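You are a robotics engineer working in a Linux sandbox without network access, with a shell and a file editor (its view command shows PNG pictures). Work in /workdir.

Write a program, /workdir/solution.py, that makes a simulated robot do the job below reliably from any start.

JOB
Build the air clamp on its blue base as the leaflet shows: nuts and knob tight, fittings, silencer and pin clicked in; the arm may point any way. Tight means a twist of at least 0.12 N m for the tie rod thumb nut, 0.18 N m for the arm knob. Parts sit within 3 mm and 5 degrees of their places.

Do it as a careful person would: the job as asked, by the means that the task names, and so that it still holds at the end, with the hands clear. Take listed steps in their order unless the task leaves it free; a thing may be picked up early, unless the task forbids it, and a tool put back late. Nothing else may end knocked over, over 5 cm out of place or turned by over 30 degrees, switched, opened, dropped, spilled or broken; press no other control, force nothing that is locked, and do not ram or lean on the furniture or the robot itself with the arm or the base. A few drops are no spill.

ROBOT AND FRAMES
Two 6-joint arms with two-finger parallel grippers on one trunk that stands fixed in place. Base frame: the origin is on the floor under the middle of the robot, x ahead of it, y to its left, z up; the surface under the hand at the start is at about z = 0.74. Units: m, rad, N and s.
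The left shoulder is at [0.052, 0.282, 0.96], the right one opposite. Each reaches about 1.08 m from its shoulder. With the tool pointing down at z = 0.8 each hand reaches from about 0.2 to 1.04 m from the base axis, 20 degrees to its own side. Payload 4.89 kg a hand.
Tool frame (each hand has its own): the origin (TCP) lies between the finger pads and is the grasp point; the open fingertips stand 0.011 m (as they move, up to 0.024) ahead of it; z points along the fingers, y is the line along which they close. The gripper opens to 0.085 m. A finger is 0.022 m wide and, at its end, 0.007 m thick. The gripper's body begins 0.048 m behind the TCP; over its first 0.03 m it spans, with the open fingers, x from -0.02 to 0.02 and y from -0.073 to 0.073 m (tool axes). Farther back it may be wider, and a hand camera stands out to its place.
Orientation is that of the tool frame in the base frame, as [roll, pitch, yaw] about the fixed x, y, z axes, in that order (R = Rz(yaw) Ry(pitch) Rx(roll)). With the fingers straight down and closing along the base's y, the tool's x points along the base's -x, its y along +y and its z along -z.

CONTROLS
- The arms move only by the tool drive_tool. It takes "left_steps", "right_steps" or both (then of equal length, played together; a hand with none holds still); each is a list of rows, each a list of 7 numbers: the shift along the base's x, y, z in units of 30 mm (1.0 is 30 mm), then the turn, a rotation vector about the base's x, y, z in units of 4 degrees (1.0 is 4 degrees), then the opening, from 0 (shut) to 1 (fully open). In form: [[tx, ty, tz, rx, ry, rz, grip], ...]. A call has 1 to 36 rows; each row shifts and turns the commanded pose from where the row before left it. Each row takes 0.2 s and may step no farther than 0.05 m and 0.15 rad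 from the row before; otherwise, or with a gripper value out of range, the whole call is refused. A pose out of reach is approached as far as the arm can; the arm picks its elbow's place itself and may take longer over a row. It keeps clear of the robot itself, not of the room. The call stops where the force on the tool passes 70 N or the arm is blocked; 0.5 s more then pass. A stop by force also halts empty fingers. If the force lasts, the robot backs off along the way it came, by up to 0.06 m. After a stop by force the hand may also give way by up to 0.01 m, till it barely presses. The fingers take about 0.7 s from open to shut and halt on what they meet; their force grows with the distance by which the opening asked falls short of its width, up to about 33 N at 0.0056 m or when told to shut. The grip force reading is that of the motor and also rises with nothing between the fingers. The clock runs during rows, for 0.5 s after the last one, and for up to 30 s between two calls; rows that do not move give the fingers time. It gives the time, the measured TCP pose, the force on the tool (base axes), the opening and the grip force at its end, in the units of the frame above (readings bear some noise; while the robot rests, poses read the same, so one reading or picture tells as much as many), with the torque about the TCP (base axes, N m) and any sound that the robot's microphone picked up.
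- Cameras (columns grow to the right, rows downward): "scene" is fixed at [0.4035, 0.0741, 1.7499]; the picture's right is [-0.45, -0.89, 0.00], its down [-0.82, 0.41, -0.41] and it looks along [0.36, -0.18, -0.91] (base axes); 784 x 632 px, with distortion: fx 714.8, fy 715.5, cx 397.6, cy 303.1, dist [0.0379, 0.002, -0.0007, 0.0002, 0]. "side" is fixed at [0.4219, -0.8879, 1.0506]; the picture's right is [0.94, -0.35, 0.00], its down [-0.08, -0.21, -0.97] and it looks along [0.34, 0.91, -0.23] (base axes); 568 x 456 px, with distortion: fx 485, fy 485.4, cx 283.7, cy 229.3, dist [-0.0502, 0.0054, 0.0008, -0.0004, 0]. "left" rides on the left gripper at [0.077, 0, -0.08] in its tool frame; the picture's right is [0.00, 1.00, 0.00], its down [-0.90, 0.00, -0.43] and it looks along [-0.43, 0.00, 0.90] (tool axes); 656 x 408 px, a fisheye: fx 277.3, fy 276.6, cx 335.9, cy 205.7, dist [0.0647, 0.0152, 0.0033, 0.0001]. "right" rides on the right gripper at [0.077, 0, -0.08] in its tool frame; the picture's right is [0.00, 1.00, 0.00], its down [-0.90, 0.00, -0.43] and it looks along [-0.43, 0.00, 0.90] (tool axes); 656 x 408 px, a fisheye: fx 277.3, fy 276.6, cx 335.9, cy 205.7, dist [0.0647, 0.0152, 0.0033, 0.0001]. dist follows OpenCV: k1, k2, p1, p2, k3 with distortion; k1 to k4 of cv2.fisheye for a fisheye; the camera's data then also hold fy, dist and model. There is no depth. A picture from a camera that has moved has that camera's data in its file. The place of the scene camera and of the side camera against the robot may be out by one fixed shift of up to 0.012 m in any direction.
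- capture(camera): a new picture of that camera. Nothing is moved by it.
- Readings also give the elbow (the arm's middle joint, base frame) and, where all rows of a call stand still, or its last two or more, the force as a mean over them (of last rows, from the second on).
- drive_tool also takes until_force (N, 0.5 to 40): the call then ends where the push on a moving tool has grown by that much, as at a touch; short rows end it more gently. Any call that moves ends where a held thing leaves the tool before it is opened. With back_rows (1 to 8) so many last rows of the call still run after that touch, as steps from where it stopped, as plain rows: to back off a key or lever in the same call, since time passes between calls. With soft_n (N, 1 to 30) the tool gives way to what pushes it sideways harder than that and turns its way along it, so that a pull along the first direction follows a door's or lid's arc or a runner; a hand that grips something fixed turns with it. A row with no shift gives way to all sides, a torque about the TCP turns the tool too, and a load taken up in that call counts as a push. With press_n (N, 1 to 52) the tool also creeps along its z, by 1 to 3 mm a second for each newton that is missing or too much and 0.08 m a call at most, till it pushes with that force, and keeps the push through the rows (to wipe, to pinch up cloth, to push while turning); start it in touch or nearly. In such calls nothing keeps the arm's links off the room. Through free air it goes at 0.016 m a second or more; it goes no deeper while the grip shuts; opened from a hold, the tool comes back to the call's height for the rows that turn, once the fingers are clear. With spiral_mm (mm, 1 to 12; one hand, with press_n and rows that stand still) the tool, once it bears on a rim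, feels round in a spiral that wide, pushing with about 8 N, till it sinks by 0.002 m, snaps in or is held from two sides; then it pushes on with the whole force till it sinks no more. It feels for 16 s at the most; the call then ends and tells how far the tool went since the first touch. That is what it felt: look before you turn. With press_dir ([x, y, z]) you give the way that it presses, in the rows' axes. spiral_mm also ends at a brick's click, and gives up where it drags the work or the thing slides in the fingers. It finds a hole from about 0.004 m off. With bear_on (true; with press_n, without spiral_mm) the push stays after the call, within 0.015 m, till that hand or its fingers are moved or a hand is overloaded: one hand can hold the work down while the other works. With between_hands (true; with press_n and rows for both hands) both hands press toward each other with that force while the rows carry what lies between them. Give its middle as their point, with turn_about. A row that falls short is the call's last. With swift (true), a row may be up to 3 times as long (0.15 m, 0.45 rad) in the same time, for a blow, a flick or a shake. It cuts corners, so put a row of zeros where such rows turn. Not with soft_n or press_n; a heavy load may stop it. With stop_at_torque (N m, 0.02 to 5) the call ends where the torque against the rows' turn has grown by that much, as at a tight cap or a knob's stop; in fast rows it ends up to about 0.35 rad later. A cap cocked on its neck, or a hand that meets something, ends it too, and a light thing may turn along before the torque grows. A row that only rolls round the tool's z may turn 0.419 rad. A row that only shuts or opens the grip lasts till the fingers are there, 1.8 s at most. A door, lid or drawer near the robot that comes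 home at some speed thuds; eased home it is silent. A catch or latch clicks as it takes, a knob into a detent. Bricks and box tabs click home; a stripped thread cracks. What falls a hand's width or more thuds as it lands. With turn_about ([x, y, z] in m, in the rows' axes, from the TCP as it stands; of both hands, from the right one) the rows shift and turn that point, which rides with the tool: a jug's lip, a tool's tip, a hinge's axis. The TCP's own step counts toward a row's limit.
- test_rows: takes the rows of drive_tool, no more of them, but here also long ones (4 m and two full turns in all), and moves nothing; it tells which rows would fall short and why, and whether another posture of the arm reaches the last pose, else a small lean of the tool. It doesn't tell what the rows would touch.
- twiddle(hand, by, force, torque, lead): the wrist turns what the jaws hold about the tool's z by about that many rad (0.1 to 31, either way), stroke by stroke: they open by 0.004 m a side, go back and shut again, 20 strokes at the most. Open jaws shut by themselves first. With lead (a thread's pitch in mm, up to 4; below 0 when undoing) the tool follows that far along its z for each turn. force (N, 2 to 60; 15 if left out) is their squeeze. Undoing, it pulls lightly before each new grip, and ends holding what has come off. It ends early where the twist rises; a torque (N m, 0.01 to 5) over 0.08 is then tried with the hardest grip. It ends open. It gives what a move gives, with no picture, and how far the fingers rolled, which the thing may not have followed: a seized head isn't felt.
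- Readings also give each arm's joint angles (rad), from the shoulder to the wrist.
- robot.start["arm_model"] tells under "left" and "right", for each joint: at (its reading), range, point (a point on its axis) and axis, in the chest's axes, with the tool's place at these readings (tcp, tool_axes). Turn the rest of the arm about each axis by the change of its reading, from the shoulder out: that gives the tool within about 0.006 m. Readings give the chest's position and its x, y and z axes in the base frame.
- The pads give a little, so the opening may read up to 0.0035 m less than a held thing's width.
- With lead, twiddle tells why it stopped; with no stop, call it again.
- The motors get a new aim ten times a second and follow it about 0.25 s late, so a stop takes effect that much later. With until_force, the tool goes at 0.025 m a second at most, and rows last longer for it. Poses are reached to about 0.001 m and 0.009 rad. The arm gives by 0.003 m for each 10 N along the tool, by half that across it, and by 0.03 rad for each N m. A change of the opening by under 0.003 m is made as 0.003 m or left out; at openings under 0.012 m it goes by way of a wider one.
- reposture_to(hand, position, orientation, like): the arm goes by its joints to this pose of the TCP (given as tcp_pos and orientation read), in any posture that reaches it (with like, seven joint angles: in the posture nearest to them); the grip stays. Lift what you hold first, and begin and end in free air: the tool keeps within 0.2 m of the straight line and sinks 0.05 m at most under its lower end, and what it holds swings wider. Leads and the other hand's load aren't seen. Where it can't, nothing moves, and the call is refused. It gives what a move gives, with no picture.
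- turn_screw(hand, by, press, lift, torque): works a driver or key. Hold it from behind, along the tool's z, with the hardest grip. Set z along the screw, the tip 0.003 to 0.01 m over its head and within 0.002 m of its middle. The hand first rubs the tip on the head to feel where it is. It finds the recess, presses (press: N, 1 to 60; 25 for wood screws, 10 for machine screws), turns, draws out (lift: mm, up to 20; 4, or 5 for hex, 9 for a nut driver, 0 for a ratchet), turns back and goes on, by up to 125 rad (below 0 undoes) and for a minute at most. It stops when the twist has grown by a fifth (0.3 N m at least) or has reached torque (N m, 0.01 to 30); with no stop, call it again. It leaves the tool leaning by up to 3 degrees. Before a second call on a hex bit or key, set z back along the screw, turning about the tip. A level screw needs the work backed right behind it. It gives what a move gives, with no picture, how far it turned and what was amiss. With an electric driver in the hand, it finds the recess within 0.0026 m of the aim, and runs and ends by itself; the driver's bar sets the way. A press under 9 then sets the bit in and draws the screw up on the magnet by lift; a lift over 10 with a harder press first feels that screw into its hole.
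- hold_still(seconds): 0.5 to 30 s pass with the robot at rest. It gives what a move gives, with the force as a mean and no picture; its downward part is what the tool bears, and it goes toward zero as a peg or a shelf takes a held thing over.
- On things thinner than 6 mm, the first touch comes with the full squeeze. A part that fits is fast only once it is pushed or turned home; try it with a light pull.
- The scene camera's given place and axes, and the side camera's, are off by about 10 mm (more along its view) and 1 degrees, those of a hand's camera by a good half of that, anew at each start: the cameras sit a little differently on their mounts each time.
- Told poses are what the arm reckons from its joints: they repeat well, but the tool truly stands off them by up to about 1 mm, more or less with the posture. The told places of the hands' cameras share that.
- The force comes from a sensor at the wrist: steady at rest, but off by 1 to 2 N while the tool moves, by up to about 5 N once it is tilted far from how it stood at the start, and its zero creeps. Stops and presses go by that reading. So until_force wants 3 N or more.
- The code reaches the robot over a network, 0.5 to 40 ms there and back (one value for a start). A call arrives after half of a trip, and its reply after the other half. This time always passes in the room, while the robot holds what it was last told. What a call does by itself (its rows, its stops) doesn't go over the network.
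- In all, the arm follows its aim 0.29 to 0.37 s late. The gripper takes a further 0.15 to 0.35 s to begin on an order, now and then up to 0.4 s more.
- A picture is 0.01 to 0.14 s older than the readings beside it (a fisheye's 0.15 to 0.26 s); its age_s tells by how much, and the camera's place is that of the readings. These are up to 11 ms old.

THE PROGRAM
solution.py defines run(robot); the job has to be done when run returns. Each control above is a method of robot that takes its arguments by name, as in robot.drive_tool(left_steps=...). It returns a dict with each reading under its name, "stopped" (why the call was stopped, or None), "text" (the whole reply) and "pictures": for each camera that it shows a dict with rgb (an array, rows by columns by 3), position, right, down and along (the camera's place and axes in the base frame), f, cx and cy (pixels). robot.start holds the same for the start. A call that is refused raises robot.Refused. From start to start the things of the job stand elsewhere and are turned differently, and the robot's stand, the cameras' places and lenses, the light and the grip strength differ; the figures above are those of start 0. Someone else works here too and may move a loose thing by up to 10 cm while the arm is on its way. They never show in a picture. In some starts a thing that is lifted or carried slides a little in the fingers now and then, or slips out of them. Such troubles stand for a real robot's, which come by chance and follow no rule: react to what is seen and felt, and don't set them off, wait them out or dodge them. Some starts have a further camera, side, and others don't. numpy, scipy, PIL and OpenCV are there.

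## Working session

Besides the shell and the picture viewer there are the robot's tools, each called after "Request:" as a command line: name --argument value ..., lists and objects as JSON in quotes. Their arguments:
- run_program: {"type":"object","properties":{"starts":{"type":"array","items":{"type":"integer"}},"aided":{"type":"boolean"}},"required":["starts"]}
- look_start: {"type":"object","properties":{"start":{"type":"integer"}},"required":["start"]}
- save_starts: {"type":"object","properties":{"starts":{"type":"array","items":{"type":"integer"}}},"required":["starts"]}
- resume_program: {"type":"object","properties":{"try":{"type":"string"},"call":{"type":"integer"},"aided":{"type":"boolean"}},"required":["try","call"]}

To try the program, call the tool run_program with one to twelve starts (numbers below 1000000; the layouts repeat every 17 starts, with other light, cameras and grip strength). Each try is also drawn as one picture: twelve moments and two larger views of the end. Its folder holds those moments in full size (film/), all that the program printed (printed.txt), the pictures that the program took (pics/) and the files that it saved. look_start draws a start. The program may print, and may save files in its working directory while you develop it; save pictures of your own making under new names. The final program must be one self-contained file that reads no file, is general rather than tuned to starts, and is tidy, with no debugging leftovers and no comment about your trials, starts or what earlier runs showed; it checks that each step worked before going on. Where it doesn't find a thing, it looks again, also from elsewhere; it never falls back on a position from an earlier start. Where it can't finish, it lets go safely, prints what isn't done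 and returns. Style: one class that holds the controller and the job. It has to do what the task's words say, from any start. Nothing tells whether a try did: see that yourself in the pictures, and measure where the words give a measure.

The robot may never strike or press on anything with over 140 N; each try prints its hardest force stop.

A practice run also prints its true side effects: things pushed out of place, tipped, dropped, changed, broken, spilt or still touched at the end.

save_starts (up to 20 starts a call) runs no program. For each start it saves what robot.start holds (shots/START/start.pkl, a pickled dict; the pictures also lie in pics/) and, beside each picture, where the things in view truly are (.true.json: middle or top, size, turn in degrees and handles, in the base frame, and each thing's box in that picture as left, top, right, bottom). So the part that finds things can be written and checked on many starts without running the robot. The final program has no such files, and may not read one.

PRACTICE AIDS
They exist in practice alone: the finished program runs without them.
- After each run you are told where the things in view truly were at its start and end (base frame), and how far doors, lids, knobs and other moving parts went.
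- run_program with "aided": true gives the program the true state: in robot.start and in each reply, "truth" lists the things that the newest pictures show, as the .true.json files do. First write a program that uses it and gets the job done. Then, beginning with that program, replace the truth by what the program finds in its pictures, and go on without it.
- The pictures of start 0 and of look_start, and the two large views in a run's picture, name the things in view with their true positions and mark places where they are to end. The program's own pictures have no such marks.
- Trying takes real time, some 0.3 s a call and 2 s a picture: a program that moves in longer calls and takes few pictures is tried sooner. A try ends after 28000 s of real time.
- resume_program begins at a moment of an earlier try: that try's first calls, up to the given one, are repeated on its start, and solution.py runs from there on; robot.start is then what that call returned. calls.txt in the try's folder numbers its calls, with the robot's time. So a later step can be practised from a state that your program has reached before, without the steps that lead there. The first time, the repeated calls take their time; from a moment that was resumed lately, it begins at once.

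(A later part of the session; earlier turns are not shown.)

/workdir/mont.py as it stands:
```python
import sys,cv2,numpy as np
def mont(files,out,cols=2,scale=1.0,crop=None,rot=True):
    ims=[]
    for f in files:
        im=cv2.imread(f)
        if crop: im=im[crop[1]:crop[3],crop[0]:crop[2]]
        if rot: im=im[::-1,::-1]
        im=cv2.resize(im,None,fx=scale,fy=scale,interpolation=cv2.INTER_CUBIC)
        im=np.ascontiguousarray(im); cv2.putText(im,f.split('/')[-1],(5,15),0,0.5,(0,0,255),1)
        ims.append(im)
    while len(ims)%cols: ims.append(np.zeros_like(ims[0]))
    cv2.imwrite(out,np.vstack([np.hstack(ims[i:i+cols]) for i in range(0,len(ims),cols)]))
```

Request:
run_program --starts '[0]' --aided true

```text
start 0: the program ran to its end; ended at 2001 s after 677 calls; force stops 0; side effects: none; picture: runs/029_start0/film.png
truly, at the start (base frame, m): cylinder gasket middle [0.825, 0.246, 0.755], turned -92.0 degrees; cylinder gasket middle [0.903, 0.245, 0.755], turned -90.0 degrees; buffer ring middle [0.736, 0.09, 0.744], turned -37.0 degrees; buffer ring middle [0.63, 0.153, 0.744], turned 147.0 degrees; cylinder barrel middle [0.958, 0.075, 0.765], turned 2.0 degrees; piston rod middle [0.707, 0.226, 0.8], turned -149.0 degrees; piston ring middle [0.706, 0.35, 0.744], turned -165.0 degrees; cylinder head middle [0.853, 0.108, 0.749], turned -98.0 degrees; rod bush middle [0.664, -0.24, 0.752], turned 20.0 degrees; rod wiper middle [0.987, -0.031, 0.744], turned -34.0 degrees; clamp arm middle [0.797, -0.212, 0.747], turned -179.0 degrees; tie rod thumb nut middle [0.931, -0.275, 0.751], turned 171.0 degrees; tie rod thumb nut middle [0.63, -0.3, 0.751], turned 36.0 degrees; tie rod thumb nut middle [0.886, -0.211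, 0.751], turned 114.0 degrees; tie rod thumb nut middle [0.663, -0.033, 0.751], turned 170.0 degrees; arm knob middle [0.804, -0.464, 0.749], turned 21.0 degrees
truly, at the end (base frame, m): cylinder gasket middle [0.864, -0.061, 0.82], turned -91.0 degrees; cylinder gasket middle [0.863, -0.06, 0.767], turned -90.0 degrees; buffer ring middle [0.864, -0.06, 0.77], turned -29.0 degrees; buffer ring middle [0.863, -0.06, 0.8], turned 37.0 degrees; cylinder barrel middle [0.864, -0.06, 0.794], turned -91.0 degrees; piston rod middle [0.864, -0.06, 0.834], turned 94.0 degrees; piston ring middle [0.863, -0.06, 0.792], turned 70.0 degrees; cylinder head middle [0.864, -0.06, 0.831], turned -90.0 degrees; rod bush middle [0.863, -0.06, 0.836], turned 31.0 degrees; rod wiper middle [0.863, -0.06, 0.852], turned -79.0 degrees; clamp arm middle [0.859, -0.031, 0.875], turned 100.0 degrees; tie rod thumb nut middle [0.845, -0.096, 0.851], turned -176.0 degrees; tie rod thumb nut middle [0.883, -0.096, 0.851], turned -18.0 degrees; tie rod thumb nut middle [0.883, -0.024, 0.851], turned 122.0 degrees; tie rod thumb nut middle [0.845, -0.024, 0.851], turned 101.0 degrees; arm knob middle [0.864, -0.06, 0.891], turned -30.0 degrees
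4 179 NOT SEATED piston ring
5 216 NOT SEATED buffer ring
8 408 TROUBLE the bush does not go in
15 603 TROUBLE the knob slipped out of the fingers
16 666 TROUBLE the right hand was held up on its way
16 668 TROUBLE no silencer can be taken
16 670 TROUBLE no silencer can be taken
16 672 TROUBLE no silencer can be taken
16 674 TROUBLE no silencer can be taken
Stopped, as no silencer can be taken. Not done: silencer, fitting, fitting, pin
calls 677 real 2561 cpu 136
```

```bash
cd /workdir; tail -12 /tmp/ps.log; grep -v settle runs/029_start0/log.txt | cut -c1-250 | head -150
```

```text
14116  0.4 /process_api --firecracker-init --addr 0.0.0.0:2024 --max-ws-buffer-size 32768 --block-local-connections --lo
19:20:10
  RSS %CPU CMD
14116  0.4 /process_api --firecracker-init --addr 0.0.0.0:2024 --max-ws-buffer-size 32768 --block-local-connections --lo
19:20:30
  RSS %CPU CMD
13976  0.4 /process_api --firecracker-init --addr 0.0.0.0:2024 --max-ws-buffer-size 32768 --block-local-connections --lo
 5000  0.0 bash /dev/fd/3
[68 133s r91] base [864.023 -59.87  740.   ] -0.03 2.81
[68 133s r92] leaflet [1.2367501574344002, 1.6602420276559877] [ 1.03  -0.139  0.74 ]
[68 133s r96] find gasket [3.01, 2.88, 0.22, 0.18, 0.17, 0.14, 0.12, 0.11, 0.02]
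[68 133s r97] find silencer [1.74, 0.19, 0.16, 0.08]
[68 133s r99] find fitting [2.05, 1.83, 0.45, 0.28, 0.18, 0.17, 0.16, 0.1, 0.07]
[68 133s r101] find head [2.86, 0.01]
[68 133s r103] find arm [2.19, 0.22, 0.13]
[68 133s r104] find buffer ring [2.63, 2.47, 0.41, 0.21]
[68 133s r104] find piston ring [2.77, 0.19, 0.09, -0.13]
[68 133s r105] find piston rod [1.95, 0.33]
[68 133s r106] find bush [2.2, 0.34, 0.02]
[68 133s r109] find barrel [2.48, 0.25, 0.19, 0.1, 0.03, 0.02, 0.01]
[68 133s r111] find knob [2.51, 1.29, 0.88, 0.86, 0.28, 0.22, 0.1]
[68 133s r112] find wiper [2.64, 1.03, 0.96, 0.95, 0.63, 0.26, 0.17]
[68 133s r113] find pin [2.45, 0.56, 0.25, 0.17, 0.07, 0.07, -0.0]
[68 133s r116] find nut [2.63, 2.29, 2.27, 2.03, 0.81, 0.23, 0.16, 0.16, 0.11, 0.11, 0.11, 0.09, 0.09, 0.06, 0.03, -0.05]
[68 133s r119] stock {} {'left': ([[ 0.003,  0.002,  0.01 ],       [-0.001,  0.003,  0.002],       [ 0.   , -0.   ,  0.   ]]), 'right': ([[-0.007,  0.002, -0.003],       [ 0.003, -0.012,  0.002],       [-0.   ,  0.   ,  0.   ]])}
[68 133s r121] === STEP 0 buffer ring MB 501
[68 133s r123] plan buffer ring [0.736 0.091 0.74 ] {'cost': (0.5119755907043052), 'hand': 'right', 'hold': namespace(width=0.027800000000000002, low=0.0012, top=0.008, yaw=0, aside=0.0), 'take': ([ 0.736,  0.091,  0.765, 30.   ,  0.   ]), 'put': ([ 
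[71 177s r138] confirm buffer ring 3.00 [ 0.302  0.113 -0.   ] 0.00
[78 187s r143] gripped buffer ring 27.60 27.80
[79 187s r144] truth-est ('buffer ring', ([-0.23 , -1.125, -0.002]), -38.0, 0)
[79 187s r144] slide buffer ring 0.16 1.74
[82 194s r149] truth-est ('buffer ring', ([ 0.726, -0.973, -0.301]), 7.0, 1)
[82 194s r149] slide buffer ring 0.14 1.62
[86 199s r153] touch buffer ring 0.20 [-0.189  0.03   0.202] [0.3, 0.2, 0.6]
[89 203s r155] truth-est ('buffer ring', ([-0.04 , -1.146,  0.   ]), 7.0, 0)
[89 203s r155] seated buffer ring -1.00 3.20
[89 203s r155] === STEP 1 gasket MB 501
[89 203s r159] plan gasket [0.903 0.245 0.754] {'cost': (4.599240515068775), 'hand': 'left', 'hold': namespace(width=0.054, low=-0.005, top=0.003, yaw=90, aside=0.0), 'take': ([  0.903,   0.245,   0.771, -90.007,  18.   ]), 'put': ([  0.864,  -0.06 ,
[92 218s r166] confirm gasket 2.70 [ 0.145 -0.272 -0.   ] 0.09
[99 228s r171] gripped gasket 53.90 54.00
[100 228s r172] truth-est ('cylinder gasket', ([ 0.006, -0.069,  0.001]), -90.0, 0)
[100 228s r172] slide gasket -0.05 2.68
[103 236s r178] truth-est ('cylinder gasket', ([-0.825, -0.159, -0.196]), -90.0, 0)
[103 236s r178] slide gasket -0.38 2.13
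[109 244s r184] no touch gasket [-0.171  0.377 43.701]
[112 247s r187] truth-est ('cylinder gasket', ([-1.04 , -0.146,  0.   ]), -90.0, 0)
[112 247s r187] seated gasket -3.00 0.00
[114 252s r190] truth-est ('cylinder gasket', ([-1.04 , -0.146,  0.   ]), -90.0, 0)
[114 252s r190] seated gasket 0.00 2.89
[114 252s r190] === STEP 2 barrel MB 501
[114 252s r190] plan barrel [0.957 0.075 0.74 ] {'cost': (2.4424232582034424), 'hand': 'left', 'hold': namespace(width=0.054, low=0.024, top=0.05, yaw=90, aside=0.0), 'take': ([ 0.951,  0.075,  0.786,  1.886, 18.   ]), 'put': ([  0.864,  -0.054,   0.
[116 256s r193] confirm barrel 1.98 [ 0.085  0.206 -0.   ] 91.69
[123 266s r197] gripped barrel 53.90 54.00
[124 266s r198] truth-est ('cylinder barrel', ([-0.527, -0.462,  0.   ]), 2.0, 0)
[124 266s r198] slide barrel 0.12 2.40
[127 275s r204] truth-est ('cylinder barrel', ([-0.633, -0.742,  0.1  ]), -90.0, 0)
[127 275s r204] slide barrel -0.11 2.08
[129 280s r208] no touch barrel [ 0.093 -0.112 11.488]
[132 283s r210] truth-est ('cylinder barrel', ([-0.04 , -0.146,  0.   ]), -91.0, 0)
[132 283s r210] seated barrel 0.00 2.57
[132 283s r210] === STEP 3 piston rod MB 501
[132 283s r211] plan piston rod [0.707 0.227 0.74 ] {'cost': (0.8030537852173936), 'hand': 'right', 'hold': namespace(width=0.014, low=0.068, top=0.094, yaw=0, aside=0.0), 'take': ([ 0.705,  0.225,  0.833, 45.   ,  7.   ]), 'put': ([ 0.861, -0.061,  
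[135 298s r218] confirm piston rod 1.91 [0.397 0.19  0.   ] 0.00
[139 304s r221] gripped piston rod 13.60 14.00
[140 304s r222] truth-est ('piston rod', ([ 0.583, -1.223, -0.   ]), -149.0, 0)
[140 304s r222] slide piston rod -0.10 2.23
[143 313s r229] truth-est ('piston rod', ([-0.112, -0.777, -0.297]), -178.0, 0)
[143 313s r229] slide piston rod -0.04 1.94
[148 322s r237] touch piston rod 2.83 [ 1.012 -0.036  2.826] [-0.2, -0.4, 1.3]
[151 325s r240] truth-est ('piston rod', ([-0.04 , -0.146,  0.   ]), -178.0, 0)
[151 325s r240] seated piston rod 0.00 1.15
[151 325s r240] === STEP 4 piston ring MB 501
[151 325s r264] plan piston ring [0.705 0.35  0.74 ] {'cost': (3.688194811294667), 'hand': 'left', 'hold': namespace(width=0.0358, low=0.0012, top=0.008, yaw=0, aside=0.0), 'take': ([ 0.706,  0.35 ,  0.765,  0.   , 10.   ]), 'put': ([  0.864,  -0.06 
[154 358s r276] confirm piston ring 3.02 [ 0.119 -0.132 -0.   ] 0.00
[159 366s r280] gripped piston ring 35.70 35.80
[160 366s r281] truth-est ('piston ring', ([ 0.662, -0.16 , -0.   ]), -165.0, 0)
[160 366s r281] slide piston ring 0.07 1.76
[163 375s r290] truth-est ('piston ring', ([ 0.03 , -1.203, -0.5  ]), 165.0, 0)
[163 375s r290] slide piston ring -0.12 1.20
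[170 385s r300] no touch piston ring [-0.167 -0.229 45.503]
[173 388s r303] truth-est ('piston ring', ([ 0.96 , -0.146,  0.   ]), 162.0, 0)
[173 388s r303] seated piston ring 32.00 0.23
[175 390s r305] truth-est ('piston ring', ([ 0.96 , -0.146,  0.   ]), 162.0, 0)
[175 390s r305] seated piston ring 29.00 0.28
[177 394s r308] truth-est ('piston ring', ([ 0.96 , -0.146,  0.   ]), 162.0, 0)
[177 394s r308] seated piston ring 31.00 0.21
[179 401s r312] truth-est ('piston ring', ([ 0.96 , -0.146,  0.   ]), 162.0, 0)
[179 401s r312] seated piston ring 32.00 0.26
[179 401s r312] NOT SEATED piston ring
[179 401s r312] === STEP 5 buffer ring MB 501
[179 401s r340] plan buffer ring [0.63  0.154 0.74 ] {'cost': (2.450795281313823), 'hand': 'right', 'hold': namespace(width=0.027800000000000002, low=0.0012, top=0.008, yaw=0, aside=0.0), 'take': ([ 0.629,  0.153,  0.765, 30.   ,  3.   ]), 'put': ([ 
[182 441s r355] confirm buffer ring 3.00 [ 0.232 -0.041  0.   ] 0.01
[185 446s r358] gripped buffer ring 27.90 27.80
[186 446s r359] truth-est ('buffer ring', ([ 0.027, -0.838, -0.002]), 147.0, 0)
[186 446s r359] slide buffer ring -0.23 2.45
[189 454s r365] truth-est ('buffer ring', ([-0.251,  0.083,  0.001]), 132.0, 0)
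[189 454s r365] slide buffer ring 0.02 1.18
[195 462s r372] touch buffer ring 71.90 [ 0.412  0.771 71.899] [-0.6, 0.0, 0.9]
[201 469s r378] touch buffer ring 72.00 [ 2.112  0.071 71.999] [0.0, 0.0, 1.4]
[207 477s r388] no touch buffer ring [ 0.737  0.577 37.801]
[210 480s r391] truth-est ('piston ring', ([ 0.96 , -0.146, -8.   ]), 162.0, 0)
[210 480s r391] seated buffer ring -1.00 0.25
[212 483s r393] truth-est ('piston ring', ([ 0.96 , -0.146, -8.   ]), 162.0, 0)
[212 483s r393] seated buffer ring 0.00 0.23
[214 486s r396] truth-est ('piston ring', ([ 0.96 , -0.146, -8.   ]), 162.0, 0)
[214 486s r396] seated buffer ring -1.00 0.28
[216 493s r400] truth-est ('piston ring', ([ 0.96 , -0.146, -8.   ]), 162.0, 0)
[216 493s r400] seated buffer ring -1.00 0.38
[216 493s r400] NOT SEATED buffer ring
[216 493s r400] === STEP 6 gasket MB 501
[216 493s r401] plan gasket [0.824 0.247 0.754] {'cost': (3.8458458664822603), 'hand': 'left', 'hold': namespace(width=0.054, low=-0.005, top=0.003, yaw=90, aside=0.0), 'take': ([  0.824,   0.248,   0.772, -91.546,  26.   ]), 'put': ([  0.864,  -0.05
[219 505s r407] confirm gasket 3.14 [ 0.431 -0.173 -0.   ] -1.61
[222 511s r410] gripped gasket 53.90 54.00
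[223 511s r411] truth-est ('cylinder gasket', ([-0.073, -0.632, -0.   ]), -92.0, 0)
[223 511s r411] slide gasket -0.01 2.98
[226 520s r418] truth-est ('cylinder gasket', ([-0.663, -0.609, -0.511]), -91.0, 0)
[226 520s r418] slide gasket -0.05 2.33
[235 532s r426] no touch gasket [ 0.114  0.674 20.093]
[238 535s r428] truth-est ('cylinder gasket', ([-0.04 , -1.146,  0.   ]), -91.0, 0)
[238 535s r429] seated gasket -1.00 2.80
[238 535s r429] === STEP 7 head MB 501
[238 535s r429] plan head [0.853 0.108 0.74 ] {'cost': (2.8634279774355402), 'hand': 'left', 'hold': namespace(width=0.054, low=0.002, top=0.018000000000000002, yaw=90, aside=0.0), 'take': ([  0.853,   0.112,   0.765, -97.88 ,  22.   ]), 'put': ([  0
[240 539s r432] confirm head 3.25 [ 0.158 -0.51  -0.   ] 172.02
[245 547s r436] gripped head 53.90 54.00
[246 547s r437] truth-est ('cylinder head', ([-0.149,  0.123, -0.001]), -98.0, 0)
[246 547s r437] slide head -0.10 2.95
[249 554s r444] truth-est ('cylinder head', ([-0.304, -0.5  , -0.093]), -90.0, 0)
[249 554s r444] slide head -0.10 0.10
[256 564s r451] no touch head [ 0.192  0.205 10.602]
[259 568s r454] truth-est ('cylinder head', ([-0.04 , -0.146,  0.   ]), -90.0, 0)
[259 568s r454] seated head 0.00 2.59
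[259 568s r454] === STEP 8 bush MB 501
[259 568s r456] plan bush [ 0.664 -0.24   0.74 ] {'cost': (0.6136346856954211), 'hand': 'right', 'hold': namespace(width=0.028, low=0.0172, top=0.024, yaw=0, aside=0.0), 'take': ([ 0.663, -0.24 ,  0.781,  0.   ,  3.   ]), 'put': ([ 0.863, -0.06 ,  0.
[262 580s r462] confirm bush 2.29 [-0.117 -0.123 -0.   ] -0.00
[265 585s r464] gripped bush 27.60 28.00
[266 585s r465] truth-est ('rod bush', ([-0.007,  0.107,  0.   ]), 19.0, 0)
[266 585s r465] slide bush 0.03 2.60
[269 592s r470] truth-est ('rod bush', ([ 0.276, -0.725, -0.406]), 34.0, 0)
[269 592s r470] slide bush 0.10 1.58
[276 602s r479] touch bush 15.91 [ 0.85  -0.139 15.914] [-0.2, 0.2, 1.5]
[279 605s r486] touch bush 15.70 [ 1.004  0.063 15.704] [0.3, 0.2, 0.9]
[281 608s r493] touch bush 15.80 [ 0.544  1.123 15.8  ] [-0.1, -0.2, 1.3]
[286 614s r507] touch bush 16.01 [-0.015  1.275 16.006] [0.7, -0.3, 1.3]
[292 620s r524] touch bush 16.00 [-0.962 -0.362 16.003] [0.4, -0.2, 1.0]
[295 624s r533] touch bush 15.60 [ 0.158 -0.835 15.603] [0.0, 0.2, 1.0]
[298 628s r542] touch bush 15.90 [ 0.735 -0.752 15.903] [-0.3, -0.2, 1.0]
[304 634s r560] touch bush 16.20 [ 2.77  -0.119 16.201] [-0.2, 0.2, 0.8]
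[308 639s r573] touch bush 16.10 [ 1.761  1.318 16.101] [0.3, -0.1, 0.9]
[314 646s r590] touch bush 15.90 [ 0.781  2.544 15.901] [0.1, -0.3, 1.3]
[316 649s r597] touch bush 16.10 [-0.378  1.943 16.102] [0.5, 0.3, 1.6]
[318 651s r604] touch bush 15.90 [-1.768  1.492 15.895] [0.5, 0.0, 1.4]
[324 658s r623] touch bush 16.11 [-2.218 -0.016 16.106] [0.3, -0.3, 1.1]
[326 660s r630] touch bush 15.80 [-1.676 -1.357 15.799] [0.5, 0.2, 0.6]
[331 666s r646] touch bush 15.60 [-0.458 -1.967 15.6  ] [-0.1, 0.2, 0.9]
[334 670s r656] touch bush 15.81 [ 0.806 -1.903 15.806] [-0.6, 0.5, 1.3]
[340 677s r675] touch bush 15.90 [ 1.655 -1.089 15.895] [-0.6, 0.1, 0.8]
[346 684s r693] touch bush 16.00 [ 3.222 -0.359 16.002] [-0.2, 0.3, 1.0]
[352 691s r712] touch bush 15.80 [ 3.225  1.686 15.803] [0.0, 0.2, 1.2]
```

View /workdir/runs/029_start0/film.png

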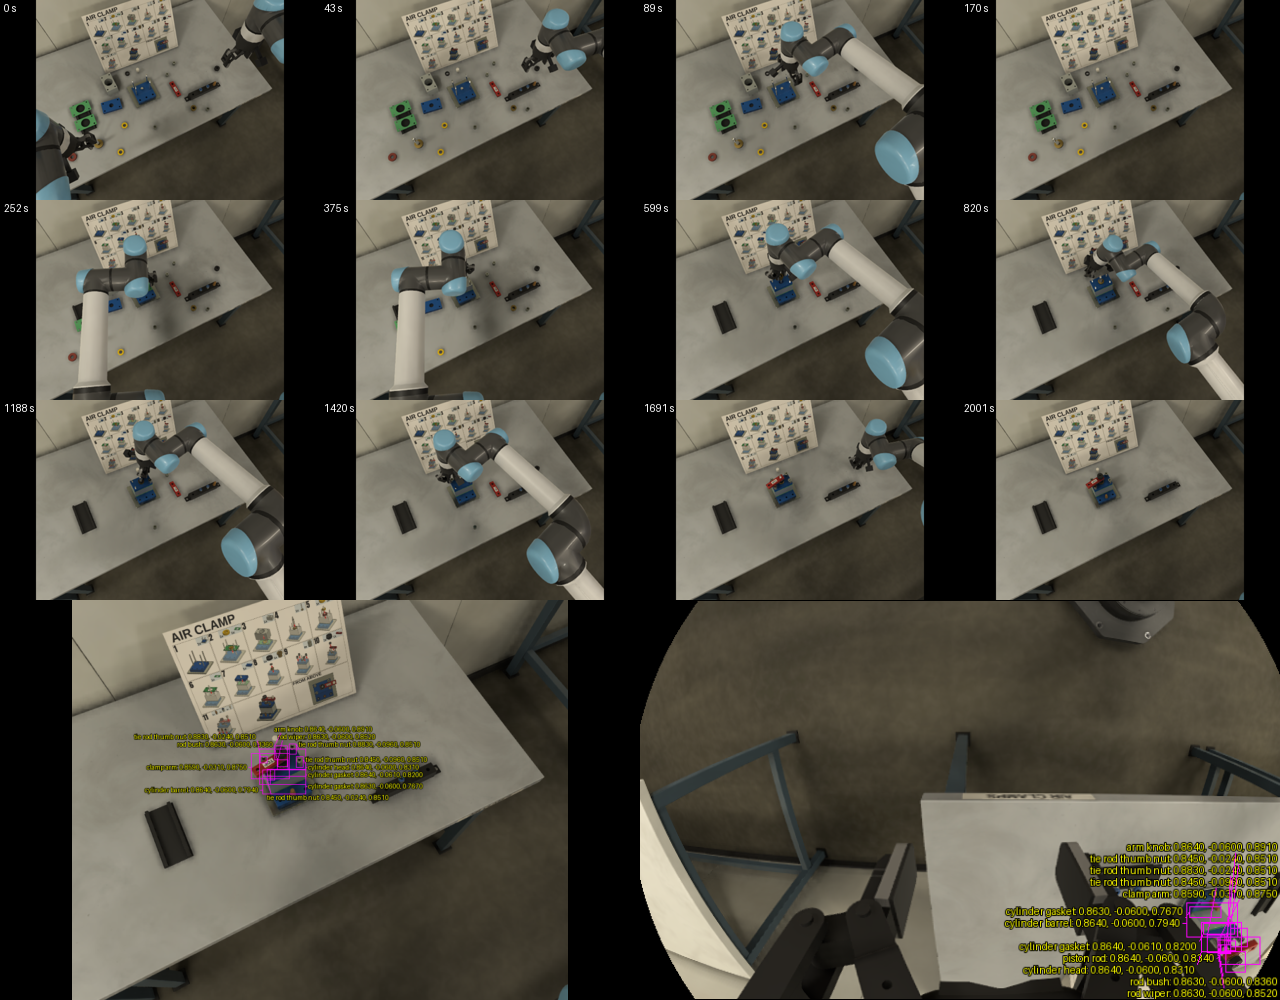

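```bash
cd /workdir; grep -v "settle\|touch bush\|truth-est" runs/029_start0/log.txt | sed -e "s/'hold': namespace([^)]*), //" | cut -c1-230 | tail -n +108; grep -c settle runs/029_start0/log.txt; sed -n 20,40p /tmp/ps.log; pkill -f "sleep 20"; pkill -f "dev/fd/3" 
```

```text
Bash has exited with returncode 1.
```

```bash
cd /workdir; grep "settle" runs/029_start0/log.txt | cut -c1-100 | head -70
```

```text
(no output)
```

```bash

```

```text
(no output)
```

```bash
cd /workdir; grep -v "settle\|touch bush\|truth-est" runs/029_start0/log.txt | sed -e "s/'hold': namespace([^)]*), //" | cut -c1-230 | tail -n +88; grep -c settle runs/029_start0/log.txt; sed -n 20,32p /tmp/ps.log
```

```text
[245 547s r436] gripped head 53.90 54.00
[246 547s r437] slide head -0.10 2.95
[249 554s r444] slide head -0.10 0.10
[256 564s r451] no touch head [ 0.192  0.205 10.602]
[259 568s r454] seated head 0.00 2.59
[259 568s r454] === STEP 8 bush MB 501
[259 568s r456] plan bush [ 0.664 -0.24   0.74 ] {'cost': (0.6136346856954211), 'hand': 'right', 'take': ([ 0.663, -0.24 ,  0.781,  0.   ,  3.   ]), 'put': ([ 0.863, -0.06 ,  0.865, 15.   ,  3.   ]), 'short': (0.0)}
[262 580s r462] confirm bush 2.29 [-0.117 -0.123 -0.   ] -0.00
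[265 585s r464] gripped bush 27.60 28.00
[266 585s r465] slide bush 0.03 2.60
[269 592s r470] slide bush 0.10 1.58
[408 759s r904] TROUBLE the bush does not go in
[412 769s r913] plan bush [ 0.72 -0.08  0.74] {'cost': (0.3129502525268972), 'hand': 'right', 'take': ([ 0.719, -0.08 ,  0.781, 15.   ,  3.   ]), 'put': ([ 0.863, -0.06 ,  0.865, 15.   ,  3.   ]), 'short': (0.0)}
[414 771s r916] confirm bush 2.35 [-0.077  0.234 -0.   ] 14.83
[421 781s r921] gripped bush 27.30 28.00
[422 781s r922] slide bush 0.03 1.94
[425 787s r928] slide bush -0.14 1.56
[438 804s r947] seated bush 1.00 2.47
[438 804s r947] === STEP 9 wiper MB 501
[438 804s r949] plan wiper [ 0.987 -0.03   0.74 ] {'cost': (4.120452187523053), 'hand': 'right', 'take': ([ 0.985, -0.034,  0.767, 60.   , 30.   ]), 'put': ([ 0.86 , -0.061,  0.875, 15.   , 30.   ]), 'short': (0.0)}
[440 810s r952] confirm wiper 2.22 [-0.064  0.398 -0.   ] -0.00
[447 820s r957] gripped wiper 23.90 23.80
[448 820s r958] slide wiper -0.65 2.79
[451 827s r965] slide wiper -0.73 2.76
[454 832s r972] touch wiper 0.03 [-0.007 -0.076  0.027] [-0.7, 1.4, 1.3]
[457 836s r976] seated wiper 0.00 2.07
[457 836s r976] === STEP 10 nut MB 501
[457 836s r977] plan nut [ 0.931 -0.275  0.74 ] {'cost': (0.011498992714110671), 'hand': 'right', 'take': ([ 0.931, -0.275,  0.775,  0.   ,  0.   ]), 'put': ([ 0.845, -0.096,  0.881, 30.   ,  0.   ]), 'short': (0.0)}
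[459 841s r980] confirm nut 1.59 [-0.06  -0.083 -0.   ] 0.00
[462 846s r982] gripped nut 15.50 15.70
[463 846s r983] slide nut -0.30 1.86
[466 851s r988] slide nut -1.31 2.06
[469 855s r992] touch nut -0.20 [ 0.008 -0.291 -0.199] [-0.1, -0.6, 0.5]
[470 921s r1099] twiddle 18.68 3.00 None
[471 984s r1204] twiddle 34.38 4.80 None
[472 1018s r1270] CALL twiddle the twist at the wrist rose to the torque asked for None
[472 1018s r1270] twiddle 37.54 4.60 the twist at the wrist rose to the torque asked for
[474 1019s r1272] seated nut 2.00 1.28
[474 1019s r1272] === STEP 11 nut MB 501
[474 1019s r1272] plan nut [ 0.631 -0.3    0.74 ] {'cost': (0.2807413245953184), 'hand': 'right', 'take': ([ 0.631, -0.3  ,  0.775,  0.   ,  0.   ]), 'put': ([  0.883,  -0.096,   0.881, -30.   ,   0.   ]), 'short': (0.0)}
[476 1024s r1276] confirm nut 1.51 [-0.236  0.403 -0.   ] 0.00
[483 1033s r1281] gripped nut 15.50 15.70
[484 1033s r1282] slide nut -0.18 2.11
[487 1042s r1291] slide nut -0.18 0.65
[492 1048s r1297] touch nut 5.60 [0.423 0.243 5.599] [-0.1, -0.2, -0.2]
[495 1051s r1301] touch nut 5.90 [1.158 0.304 5.899] [-0.3, -0.8, 0.4]
[497 1054s r1304] touch nut 5.80 [0.557 1.601 5.799] [-0.1, -0.1, 0.4]
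[503 1061s r1311] touch nut -0.40 [-0.259 -0.369 -0.4  ] [-0.1, -0.7, 0.4]
[504 1126s r1389] twiddle 17.63 3.00 None
[505 1188s r1468] twiddle 33.34 5.90 None
[506 1225s r1513] CALL twiddle the twist at the wrist rose to the torque asked for None
[506 1225s r1513] twiddle 38.01 7.10 the twist at the wrist rose to the torque asked for
[508 1227s r1515] seated nut 42.00 0.16
[510 1228s r1516] seated nut 1.00 1.25
[510 1228s r1516] === STEP 12 nut MB 501
[510 1228s r1517] plan nut [ 0.886 -0.211  0.74 ] {'cost': (1.920762484656535), 'hand': 'right', 'take': ([ 0.885, -0.211,  0.776,  0.   ,  3.   ]), 'put': ([ 0.882, -0.024,  0.882, 30.   ,  3.   ]), 'short': (0.0)}
[512 1231s r1519] confirm nut 1.67 [-0.039  0.276 -0.   ] 0.00
[519 1241s r1523] gripped nut 14.90 15.70
[520 1241s r1524] slide nut 0.10 2.25
[523 1249s r1532] slide nut 0.10 0.50
[529 1256s r1539] touch nut -0.20 [ 0.2    0.261 -0.196] [-0.8, 0.3, 0.4]
[530 1322s r1620] twiddle 18.50 3.50 None
[531 1386s r1700] twiddle 34.21 5.80 None
[532 1420s r1742] CALL twiddle the twist at the wrist rose to the torque asked for None
[532 1420s r1742] twiddle 37.68 6.10 the twist at the wrist rose to the torque asked for
[534 1422s r1745] seated nut 1.00 0.99
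[534 1422s r1745] === STEP 13 nut MB 501
[534 1422s r1745] plan nut [ 0.663 -0.033  0.74 ] {'cost': (0.22509445748050932), 'hand': 'right', 'take': ([ 0.663, -0.033,  0.775, 15.   ,  0.   ]), 'put': ([  0.845,  -0.024,   0.881, -30.   ,   0.   ]), 'short': (0.0)}
[536 1425s r1747] confirm nut 1.75 [ 0.306 -0.102 -0.   ] 0.00
[539 1430s r1750] gripped nut 14.90 15.70
[540 1430s r1751] slide nut 0.04 1.69
[543 1435s r1756] slide nut -1.45 1.75
[548 1441s r1761] touch nut -0.50 [-0.004 -0.185 -0.498] [0.5, -0.4, 0.5]
[549 1505s r1836] twiddle 17.45 2.10 None
[550 1568s r1917] twiddle 33.16 3.70 None
[551 1605s r1966] CALL twiddle the twist at the wrist rose to the torque asked for None
[551 1605s r1966] twiddle 38.29 3.90 the twist at the wrist rose to the torque asked for
[553 1606s r1968] seated nut 1.00 1.27
[553 1606s r1968] === STEP 14 arm MB 501
[557 1616s r1979] square 12.70
[563 1626s r1991] square 12.40
[569 1639s r2007] square 8.70
[571 1642s r2010] plan arm [ 0.797 -0.211  0.74 ] {'cost': (0.7781147279268059), 'hand': 'right', 'take': ([ 0.797, -0.211,  0.766,  1.051,  0.   ]), 'put': ([  0.859,  -0.031,   0.894, -80.   ,   0.   ]), 'short': (0.0)}
[573 1645s r2012] confirm arm 2.72 [ 0.233 -0.042  0.   ] -178.81
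[580 1655s r2017] gripped arm 22.00 21.80
[581 1655s r2018] slide arm 0.19 2.36
[584 1663s r2025] slide arm 1.15 1.42
[592 1674s r2039] touch arm -0.10 [-0.168 -0.553 -0.102] [-0.5, -1.0, 0.1]
[595 1677s r2044] seated arm 0.00 1.84
[595 1677s r2044] === STEP 15 knob MB 501
[595 1677s r2044] plan knob [ 0.804 -0.464  0.74 ] {'cost': (0.2888500490769567), 'hand': 'right', 'take': ([  0.804,  -0.464,   0.77 , -15.   ,   0.   ]), 'put': ([ 0.864, -0.06 ,  0.919, 15.   ,  0.   ]), 'short': (0.0)}
[597 1684s r2049] confirm knob 2.47 [0.197 0.253 0.   ] -0.00
[600 1689s r2053] gripped knob 27.60 26.60
[601 1689s r2054] slide knob -0.17 2.37
[603 1694s r2057] CALL drive_tool stopped in row 11 (right hand): the held thing left the tool; the commanded pose is now the measured one None
[603 1694s r2057] TROUBLE the knob slipped out of the fingers
[611 1709s r2070] find knob [2.63, 0.3, 0.15, 0.13, 0.0]
[611 1709s r2070] found again knob [ 0.833 -0.267  0.828] [ 0.825 -0.33   0.74 ]
[611 1709s r2070] plan knob [ 0.825 -0.33   0.74 ] {'cost': (0.2892096505702576), 'hand': 'right', 'take': ([ 0.825, -0.33 ,  0.77 ,  0.   ,  0.   ]), 'put': ([ 0.864, -0.06 ,  0.919, 15.   ,  0.   ]), 'short': (0.0)}
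[613 1714s r2074] confirm knob 2.63 [0.1   0.219 0.   ] -0.00
[620 1723s r2080] gripped knob 27.30 26.60
[621 1723s r2081] slide knob -0.25 2.36
[624 1730s r2089] slide knob -0.59 1.34
[630 1738s r2098] touch knob 0.30 [ 0.227 -0.319  0.298] [-0.3, -0.5, 0.4]
[634 1815s r2273] twiddle 18.33 2.50 None
[635 1880s r2414] twiddle 34.03 4.60 None
[636 1918s r2487] CALL twiddle the twist at the wrist rose to the torque asked for None
[636 1918s r2487] twiddle 38.62 5.40 the twist at the wrist rose to the torque asked for
[646 1942s r2503] arm (2.0841810232608653, (-1.0)) 99.00
[647 1942s r2504] seated knob 1.00 1.37
[647 1942s r2504] === STEP 16 silencer MB 501
[647 1942s r2508] plan silencer [ 0.724 -0.39   0.761] {'cost': (1.2141316282150199), 'hand': 'right', 'take': ([  0.72 ,  -0.389,   0.799, -15.   ,  18.   ]), 'put': ([ 0.809, -0.06 ,  0.796,  0.   , 18.   ]), 'short': (0.0)}
[649 1952s r2513] confirm silencer 2.24 [0.683 0.036 0.   ] 0.45
[652 1957s r2516] gripped silencer 13.90 13.00
[653 1957s r2517] slide silencer 0 0.00
[656 1965s r2525] slide silencer 0 0.30
[662 1973s r2534] touch silencer 0.02 [ 0.396 -0.256  0.021] [0.4, 1.3, 0.8]
[663 1975s r2540] CALL drive_tool  snap
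[663 1975s r2540] press 20 [813.917 -59.923 756.963] snap
[666 1980s r2548] TROUBLE the right hand was held up on its way
[668 1983s r2550] TROUBLE no silencer can be taken
[670 1986s r2552] TROUBLE no silencer can be taken
[672 1989s r2554] TROUBLE no silencer can be taken
[674 1992s r2556] TROUBLE no silencer can be taken
231
18:37:27
  RSS %CPU CMD
18:37:47
  RSS %CPU CMD
18:38:07
  RSS %CPU CMD
```

```bash
cd /workdir; grep "settle" runs/029_start0/log.txt | cut -c1-100 | head -60; ps -eo pid,rss,cmd | cut -c1-100 | tail -8
```

```text
[73 180s r140] settle [-0.445  0.399  0.544] [0.229 0.401]
[74 182s r141] settle [ 0.955  0.299 -0.456] [-0.288 -0.286]
[75 183s r141] settle [-0.545 -0.401  0.544] [-0.287 -0.   ]
[76 184s r142] settle [-0.245  0.199 -0.456] [0.172 0.   ]
[83 196s r150] settle [ 0.259 -0.33   0.001] [-0.023  0.115]
[84 197s r151] settle [-0.341  0.47   0.001] [-0.023  0.115]
[85 198s r152] settle [-0.141 -0.03   0.101] [-0.022 -0.286]
[94 221s r168] settle [-0.028  0.336 -0.542] [-0.086 -0.124]
[95 222s r168] settle [ 0.872 -0.064  0.458] [-0.051 -0.124]
[96 223s r169] settle [-0.428 -0.264 -0.542] [-0.078  0.106]
[97 224s r169] settle [-0.028  0.536  0.258] [0.471 0.278]
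[104 237s r179] settle [-0.543 -0.28  -0.401] [-0.04 -0.41]
[105 238s r181] settle [0.157 0.62  0.299] [-0.064  0.277]
[106 239s r181] settle [-0.343 -0.48   0.199] [ 0.006 -0.066]
[107 240s r182] settle [ 0.057  0.32  -0.001] [-0.04 -0.41]
[118 259s r194] settle [-0.385 -0.07   0.058] [ 0.302 -0.009]
[119 260s r195] settle [-0.385  0.03   0.058] [-0.177 -0.009]
[120 262s r195] settle [ 0.715 -0.37  -0.042] [-0.177 -0.009]
[121 263s r195] settle [-0.585 -0.07   0.058] [0.299 0.048]
[128 276s r205] settle [0.156 0.188 0.201] [-0.028  0.22 ]
[137 301s r220] settle [ 0.48   0.441 -0.592] [0.272 0.047]
[138 302s r220] settle [ 0.18  -0.159  0.308] [-0.243 -0.01 ]
[144 314s r230] settle [-0.193 -0.359  0.003] [-0.001 -0.124]
[145 315s r231] settle [-0.093 -0.259  0.503] [0.077 0.277]
[146 318s r233] settle [ 0.307 -0.059 -0.697] [ 0.056 -0.067]
[147 319s r233] settle [ 0.207 -0.159 -0.097] [ 0.056 -0.067]
[156 362s r278] settle [-0.279 -0.21   0.021] [-0.285  0.027]
[157 363s r278] settle [0.321 0.89  0.021] [0.242 0.027]
[158 364s r279] settle [-0.179  0.19  -0.079] [0.232 0.314]
[164 376s r291] settle [0.499 0.078 0.401] [-0.068  0.199]
[165 377s r292] settle [-0.501 -0.322 -0.399] [-0.149 -0.317]
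[166 378s r293] settle [-0.201  0.278  0.701] [0.458 0.199]
[167 380s r294] settle [ 0.799  0.078 -0.499] [-0.149 -0.26 ]
[169 383s r296] settle [0.099 0.278 0.501] [-0.058  0.199]
[184 444s r357] settle [-0.196  0.12   0.701] [-0.095  0.094]
[190 455s r366] settle [0.11  0.113 0.2  ] [-0.017 -0.021]
[191 457s r367] settle [ 0.31  -0.087 -0.   ] [-0.017 -0.021]
[192 458s r369] settle [-0.69   0.213  0.1  ] [-0.017 -0.021]
[193 460s r370] settle [ 0.31  -0.287  0.1  ] [-0.017 -0.021]
[194 461s r370] settle [ 0.21  -0.187  0.1  ] [-0.017 -0.021]
[196 463s r373] settle [-0.49  -0.387 -0.4  ] [0.006 0.266]
[197 464s r374] settle [-0.49  -0.087  0.8  ] [-0.017 -0.021]
[198 465s r375] settle [ 0.71   0.213 -0.4  ] [-0.017 -0.021]
[199 466s r376] settle [-0.59  -0.087 -0.5  ] [-0.017 -0.021]
[202 470s r380] settle [-0.34  0.36 -0.1 ] [ 0.019 -0.078]
[203 471s r381] settle [-0.94 -0.54 -0.1 ] [-0.017  0.037]
[204 472s r382] settle [ 0.36 -0.04 -0.2 ] [-0.017  0.037]
[205 474s r383] settle [ 0.36 -0.04 -0.2 ] [-0.017  0.037]
[221 509s r408] settle [ 0.072 -0.181 -0.025] [ 0.433 -0.102]
[227 521s r418] settle [-0.443 -0.346 -0.797] [ 0.169 -0.159]
[228 522s r419] settle [0.057 0.754 0.303] [0.211 0.299]
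[229 523s r420] settle [-0.143 -0.246  0.403] [-0.29  -0.217]
[230 526s r422] settle [-0.243 -0.346 -0.397] [0.007 0.07 ]
[231 527s r422] settle [0.257 0.654 0.703] [0.007 0.07 ]
[232 528s r423] settle [-0.243 -0.246 -0.597] [0.007 0.07 ]
[233 529s r424] settle [ 0.257 -0.646  0.003] [0.007 0.07 ]
[242 542s r433] settle [ 0.536 -0.081 -0.188] [ 0.116 -0.113]
[243 543s r434] settle [-0.564  0.519  0.012] [-0.397  0.116]
[244 545s r434] settle [ 0.236 -0.181 -0.288] [0.119 0.116]
[250 556s r445] settle [ 0.056 -0.245  0.393] [-0.08   0.002]
 4908     0 [kworker/1:2-cgroup_pidlist_destroy]
 5062  1072 line_io_tools/binary_backend --uid 1000 --gid 1000 --startup-timeout 60 --env {"AWS_CA_B
 5063  4624 bash /dev/fd/3
 5092  2824 bash /dev/fd/3
 5093  2340 bash /dev/fd/3
 5098  3948 ps -eo pid,rss,cmd
 5099  3408 cut -c1-100
 5100  3264 tail -8
```

```bash
cd /workdir; kill 5092 2>/dev/null; awk -F'[][ ]' '$2>=405 && $2<=440' runs/029_start0/log.txt | cut -c1-130; awk -F'[][ ]' '$2>=660' runs/029_start0/log.txt | cut -c1-200; tail -22 runs/029_start0/calls.txt | cut -c1-200
cat > solution.py <<'EOF'
import numpy as np, pickle
def run(robot):
    L=[]
    def go(rows):
        r=robot.drive_tool(right_steps=[[float(x) for x in q] for q in rows]); L.append((np.sum(rows,0)[:6],r['right_tcp_pos'],r['right_orientation'],r['right_joint angles'])); return r
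    L.append((np.zeros(6),robot.start['right_tcp_pos'],robot.start['right_orientation'],robot.start['right_joint angles']))
    Z=[0]*6+[1]
    go([[1,1,-1,0,0,1.5,1]]*5+[Z]*2)
    for ax,d,n in ((0,.2,14),(0,-.2,10),(1,.2,12),(2,-.2,10)):
        for i in range(n):
            r=[0]*6+[1]; r[ax]=d/30; go([r,Z])
    for i in range(10): go([[0,0,0,0,0,.1/4,1],Z])
    for i in range(8): go([[0,0,(-1)**i*.3,0,0,0,1],Z])
    pickle.dump(L,open('L.pkl','wb'))
EOF
```

```text
[405 754s r889] settle [-0.094 -0.063 -0.799] [-0.016 -0.594]
[406 755s r894] settle [0.006 0.137 0.501] [-0.128  0.094]
[407 756s r898] touch bush 15.30 [ 2.949 -1.304 15.303] [-0.5, 0.5, 1.2]
[408 759s r904] TROUBLE the bush does not go in
[412 769s r913] plan bush [ 0.72 -0.08  0.74] {'cost': (0.3129502525268972), 'hand': 'right', 'hold': namespace(width=0.028, low=0
[414 771s r916] confirm bush 2.35 [-0.077  0.234 -0.   ] 14.83
[416 775s r918] settle [ 0.674 -0.144  0.015] [-0.056 -0.192]
[417 776s r918] settle [-0.426  0.156  0.115] [-0.067  0.209]
[418 777s r919] settle [ 0.474 -0.044  0.315] [-0.01   0.209]
[419 778s r920] settle [-0.726 -0.644  0.115] [-0.033 -0.192]
[421 781s r921] gripped bush 27.30 28.00
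[422 781s r922] truth-est ('rod bush', ([ 0.263, -1.032, -0.004]), 31.0, 0)
[422 781s r922] slide bush 0.03 1.94
[425 787s r928] truth-est ('rod bush', ([-0.196, -0.35 ,  0.189]), 31.0, 0)
[425 787s r928] slide bush -0.14 1.56
[426 788s r929] settle [ 0.198 -0.536  0.108] [-0.01   0.094]
[427 789s r930] settle [ 0.198 -0.436  0.008] [-0.01   0.094]
[428 790s r931] settle [-0.402  0.164  0.208] [-0.01   0.094]
[429 791s r932] settle [ 0.498  0.364 -0.192] [ 0.264 -0.135]
[431 794s r934] settle [-0.302 -0.036  0.208] [-0.179  0.209]
[432 796s r935] settle [-0.302 -0.036  0.408] [-0.179  0.209]
[433 797s r936] settle [-0.002  0.064 -0.792] [ 0.336 -0.536]
[434 798s r937] settle [-0.102 -0.136  0.008] [-0.293  0.266]
[435 801s r944] touch bush -0.09 [ 0.283 -0.096 -0.093] [-0.3, 0.4, 1.4]
[438 804s r947] truth-est ('rod bush', ([-0.04 , -0.146,  0.   ]), 31.0, 0)
[438 804s r947] seated bush 1.00 2.47
[438 804s r947] === STEP 9 wiper MB 501
[438 804s r949] plan wiper [ 0.987 -0.03   0.74 ] {'cost': (4.120452187523053), 'hand': 'right', 'hold': namespace(width=0.0238, l
[440 810s r952] confirm wiper 2.22 [-0.064  0.398 -0.   ] -0.00
[660 1970s r2530] settle [ 0.648 -0.431  0.605] [ 0.173 -0.009]
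[662 1973s r2534] touch silencer 0.02 [ 0.396 -0.256  0.021] [0.4, 1.3, 0.8]
[663 1975s r2540] CALL drive_tool  snap
[663 1975s r2540] press 20 [813.917 -59.923 756.963] snap
[666 1980s r2548] TROUBLE the right hand was held up on its way
[668 1983s r2550] TROUBLE no silencer can be taken
[670 1986s r2552] TROUBLE no silencer can be taken
[672 1989s r2554] TROUBLE no silencer can be taken
[674 1992s r2556] TROUBLE no silencer can be taken
656 1965.4 s capture
657 1966.7 s drive_tool
658 1967.8 s drive_tool
659 1968.9 s drive_tool
660 1970.0 s drive_tool
661 1971.2 s drive_tool
662 1972.8 s drive_tool
663 1975.1 s drive_tool
664 1976.0 s drive_tool
665 1978.4 s drive_tool
666 1980.2 s drive_tool
667 1981.8 s drive_tool
668 1983.3 s drive_tool
669 1984.8 s drive_tool
670 1986.3 s drive_tool
671 1987.9 s drive_tool
672 1989.4 s drive_tool
673 1990.9 s drive_tool
674 1992.4 s drive_tool
675 1994.0 s drive_tool
676 1995.5 s drive_tool
677 2001.1 s drive_tool
```

Request:
run_program --starts '[0]'

```text
start 0: the program crashed; ended at 0 s after 1 calls; force stops 0; side effects: none; picture: runs/030_start0/film.png
truly, at the start (base frame, m): cylinder gasket middle [0.825, 0.246, 0.755], turned -92.0 degrees; cylinder gasket middle [0.903, 0.245, 0.755], turned -90.0 degrees; buffer ring middle [0.736, 0.09, 0.744], turned -37.0 degrees; buffer ring middle [0.63, 0.153, 0.744], turned 147.0 degrees; cylinder barrel middle [0.958, 0.075, 0.765], turned 2.0 degrees; piston rod middle [0.707, 0.226, 0.8], turned -149.0 degrees; piston ring middle [0.706, 0.35, 0.744], turned -165.0 degrees; cylinder head middle [0.853, 0.108, 0.749], turned -98.0 degrees; rod bush middle [0.664, -0.24, 0.752], turned 20.0 degrees; rod wiper middle [0.987, -0.031, 0.744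], turned -34.0 degrees; clamp arm middle [0.797, -0.212, 0.747], turned -179.0 degrees; tie rod thumb nut middle [0.931, -0.275, 0.751], turned 171.0 degrees; tie rod thumb nut middle [0.63, -0.3, 0.751], turned 36.0 degrees; tie rod thumb nut middle [0.886, -0.211, 0.751], turned 114.0 degrees; tie rod thumb nut middle [0.663, -0.033, 0.751], turned 170.0 degrees; arm knob middle [0.804, -0.464, 0.749], turned 21.0 degrees
truly, at the end (base frame, m): cylinder gasket middle [0.825, 0.246, 0.755], turned -92.0 degrees; cylinder gasket middle [0.903, 0.245, 0.755], turned -90.0 degrees; buffer ring middle [0.736, 0.09, 0.744], turned -37.0 degrees; buffer ring middle [0.63, 0.153, 0.744], turned 147.0 degrees; cylinder barrel middle [0.958, 0.075, 0.765], turned 2.0 degrees; piston rod middle [0.707, 0.226, 0.8], turned -149.0 degrees; piston ring middle [0.706, 0.35, 0.744], turned -165.0 degrees; cylinder head middle [0.853, 0.108, 0.749], turned -98.0 degrees; rod bush middle [0.664, -0.24, 0.752], turned 20.0 degrees; rod wiper middle [0.987, -0.031, 0.744], turned -34.0 degrees; clamp arm middle [0.797, -0.212, 0.747], turned -179.0 degrees; tie rod thumb nut middle [0.931, -0.275, 0.751], turned 171.0 degrees; tie rod thumb nut middle [0.63, -0.3, 0.751], turned 36.0 degrees; tie rod thumb nut middle [0.886, -0.211, 0.751], turned 114.0 degrees; tie rod thumb nut middle [0.663, -0.033, 0.751], turned 170.0 degrees; arm knob middle [0.804, -0.464, 0.749], turned 21.0 degrees
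Traceback (most recent call last):
  File "solution.py", line 8, in run
    go([[1,1,-1,0,0,1.5,1]]*5+[Z]*2)
    ~~^^^^^^^^^^^^^^^^^^^^^^^^^^^^^^
  File "solution.py", line 5, in go
    r=robot.drive_tool(right_steps=[[float(x) for x in q] for q in rows]); L.append((np.sum(rows,0)[:6],r['right_tcp_pos'],r['right_orientation'],r['right_joint angles'])); return r
Refused: row 1 steps farther than a row can; nothing moved
```

```bash
cd /workdir; sed -i 's/\[\[1,1,-1,0,0,1.5,1\]\]/[[.8,.8,-.8,0,0,1.5,1]]/' solution.py; ls runs/029_start0/my_*.png | sed 's/.*my_//;s/.png//' | sort -n | tr '\n' ' '; python -c "
from mont import *
d='runs/029_start0/'
mont([d+f'my_{n}.png' for n in (173,175,210,212,269,425)],'v/a.png',cols=3,scale=2,crop=(200,60,480,330))"; ls runs/029_start0/film
```

```text
3 5 7 9 11 13 15 17 20 22 24 26 28 30 32 34 36 38 40 42 44 46 48 50 54 56 58 60 62 64 66 68 71 79 82 89 92 100 103 112 114 116 124 127 132 135 140 143 151 154 160 163 173 175 177 179 182 186 189 210 212 214 216 219 223 226 238 240 246 249 259 262 266 269 414 422 425 438 440 448 451 457 459 463 466 474 476 484 487 508 510 512 520 523 534 536 540 543 553 573 581 584 595 597 601 607 609 611 613 621 624 642 644 646 647 649 653 656 00_0s.png
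01_43s.png
02_89s.png
03_170s.png
04_252s.png
05_375s.png
06_599s.png
07_820s.png
08_1188s.png
09_1420s.png
10_1691s.png
11_2001s.png
```

Request:
run_program --starts '[0]'

```text
start 0: the program ran to its end; ended at 74 s after 65 calls; force stops 0; side effects: none; picture: runs/031_start0/film.png
truly, at the start (base frame, m): cylinder gasket middle [0.825, 0.246, 0.755], turned -92.0 degrees; cylinder gasket middle [0.903, 0.245, 0.755], turned -90.0 degrees; buffer ring middle [0.736, 0.09, 0.744], turned -37.0 degrees; buffer ring middle [0.63, 0.153, 0.744], turned 147.0 degrees; cylinder barrel middle [0.958, 0.075, 0.765], turned 2.0 degrees; piston rod middle [0.707, 0.226, 0.8], turned -149.0 degrees; piston ring middle [0.706, 0.35, 0.744], turned -165.0 degrees; cylinder head middle [0.853, 0.108, 0.749], turned -98.0 degrees; rod bush middle [0.664, -0.24, 0.752], turned 20.0 degrees; rod wiper middle [0.987, -0.031, 0.744], turned -34.0 degrees; clamp arm middle [0.797, -0.212, 0.747], turned -179.0 degrees; tie rod thumb nut middle [0.931, -0.275, 0.751], turned 171.0 degrees; tie rod thumb nut middle [0.63, -0.3, 0.751], turned 36.0 degrees; tie rod thumb nut middle [0.886, -0.211, 0.751], turned 114.0 degrees; tie rod thumb nut middle [0.663, -0.033, 0.751], turned 170.0 degrees; arm knob middle [0.804, -0.464, 0.749], turned 21.0 degrees
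truly, at the end (base frame, m): cylinder gasket middle [0.825, 0.246, 0.755], turned -92.0 degrees; cylinder gasket middle [0.903, 0.245, 0.755], turned -90.0 degrees; buffer ring middle [0.736, 0.09, 0.744], turned -37.0 degrees; buffer ring middle [0.63, 0.153, 0.744], turned 147.0 degrees; cylinder barrel middle [0.958, 0.075, 0.765], turned 2.0 degrees; piston rod middle [0.707, 0.226, 0.8], turned -149.0 degrees; piston ring middle [0.706, 0.35, 0.744], turned -165.0 degrees; cylinder head middle [0.853, 0.108, 0.749], turned -98.0 degrees; rod bush middle [0.664, -0.24, 0.752], turned 20.0 degrees; rod wiper middle [0.987, -0.031, 0.744], turned -34.0 degrees; clamp arm middle [0.797, -0.212, 0.747], turned -179.0 degrees; tie rod thumb nut middle [0.931, -0.275, 0.751], turned 171.0 degrees; tie rod thumb nut middle [0.63, -0.3, 0.751], turned 36.0 degrees; tie rod thumb nut middle [0.886, -0.211, 0.751], turned 114.0 degrees; tie rod thumb nut middle [0.663, -0.033, 0.751], turned 170.0 degrees; arm knob middle [0.804, -0.464, 0.749], turned 21.0 degrees
```

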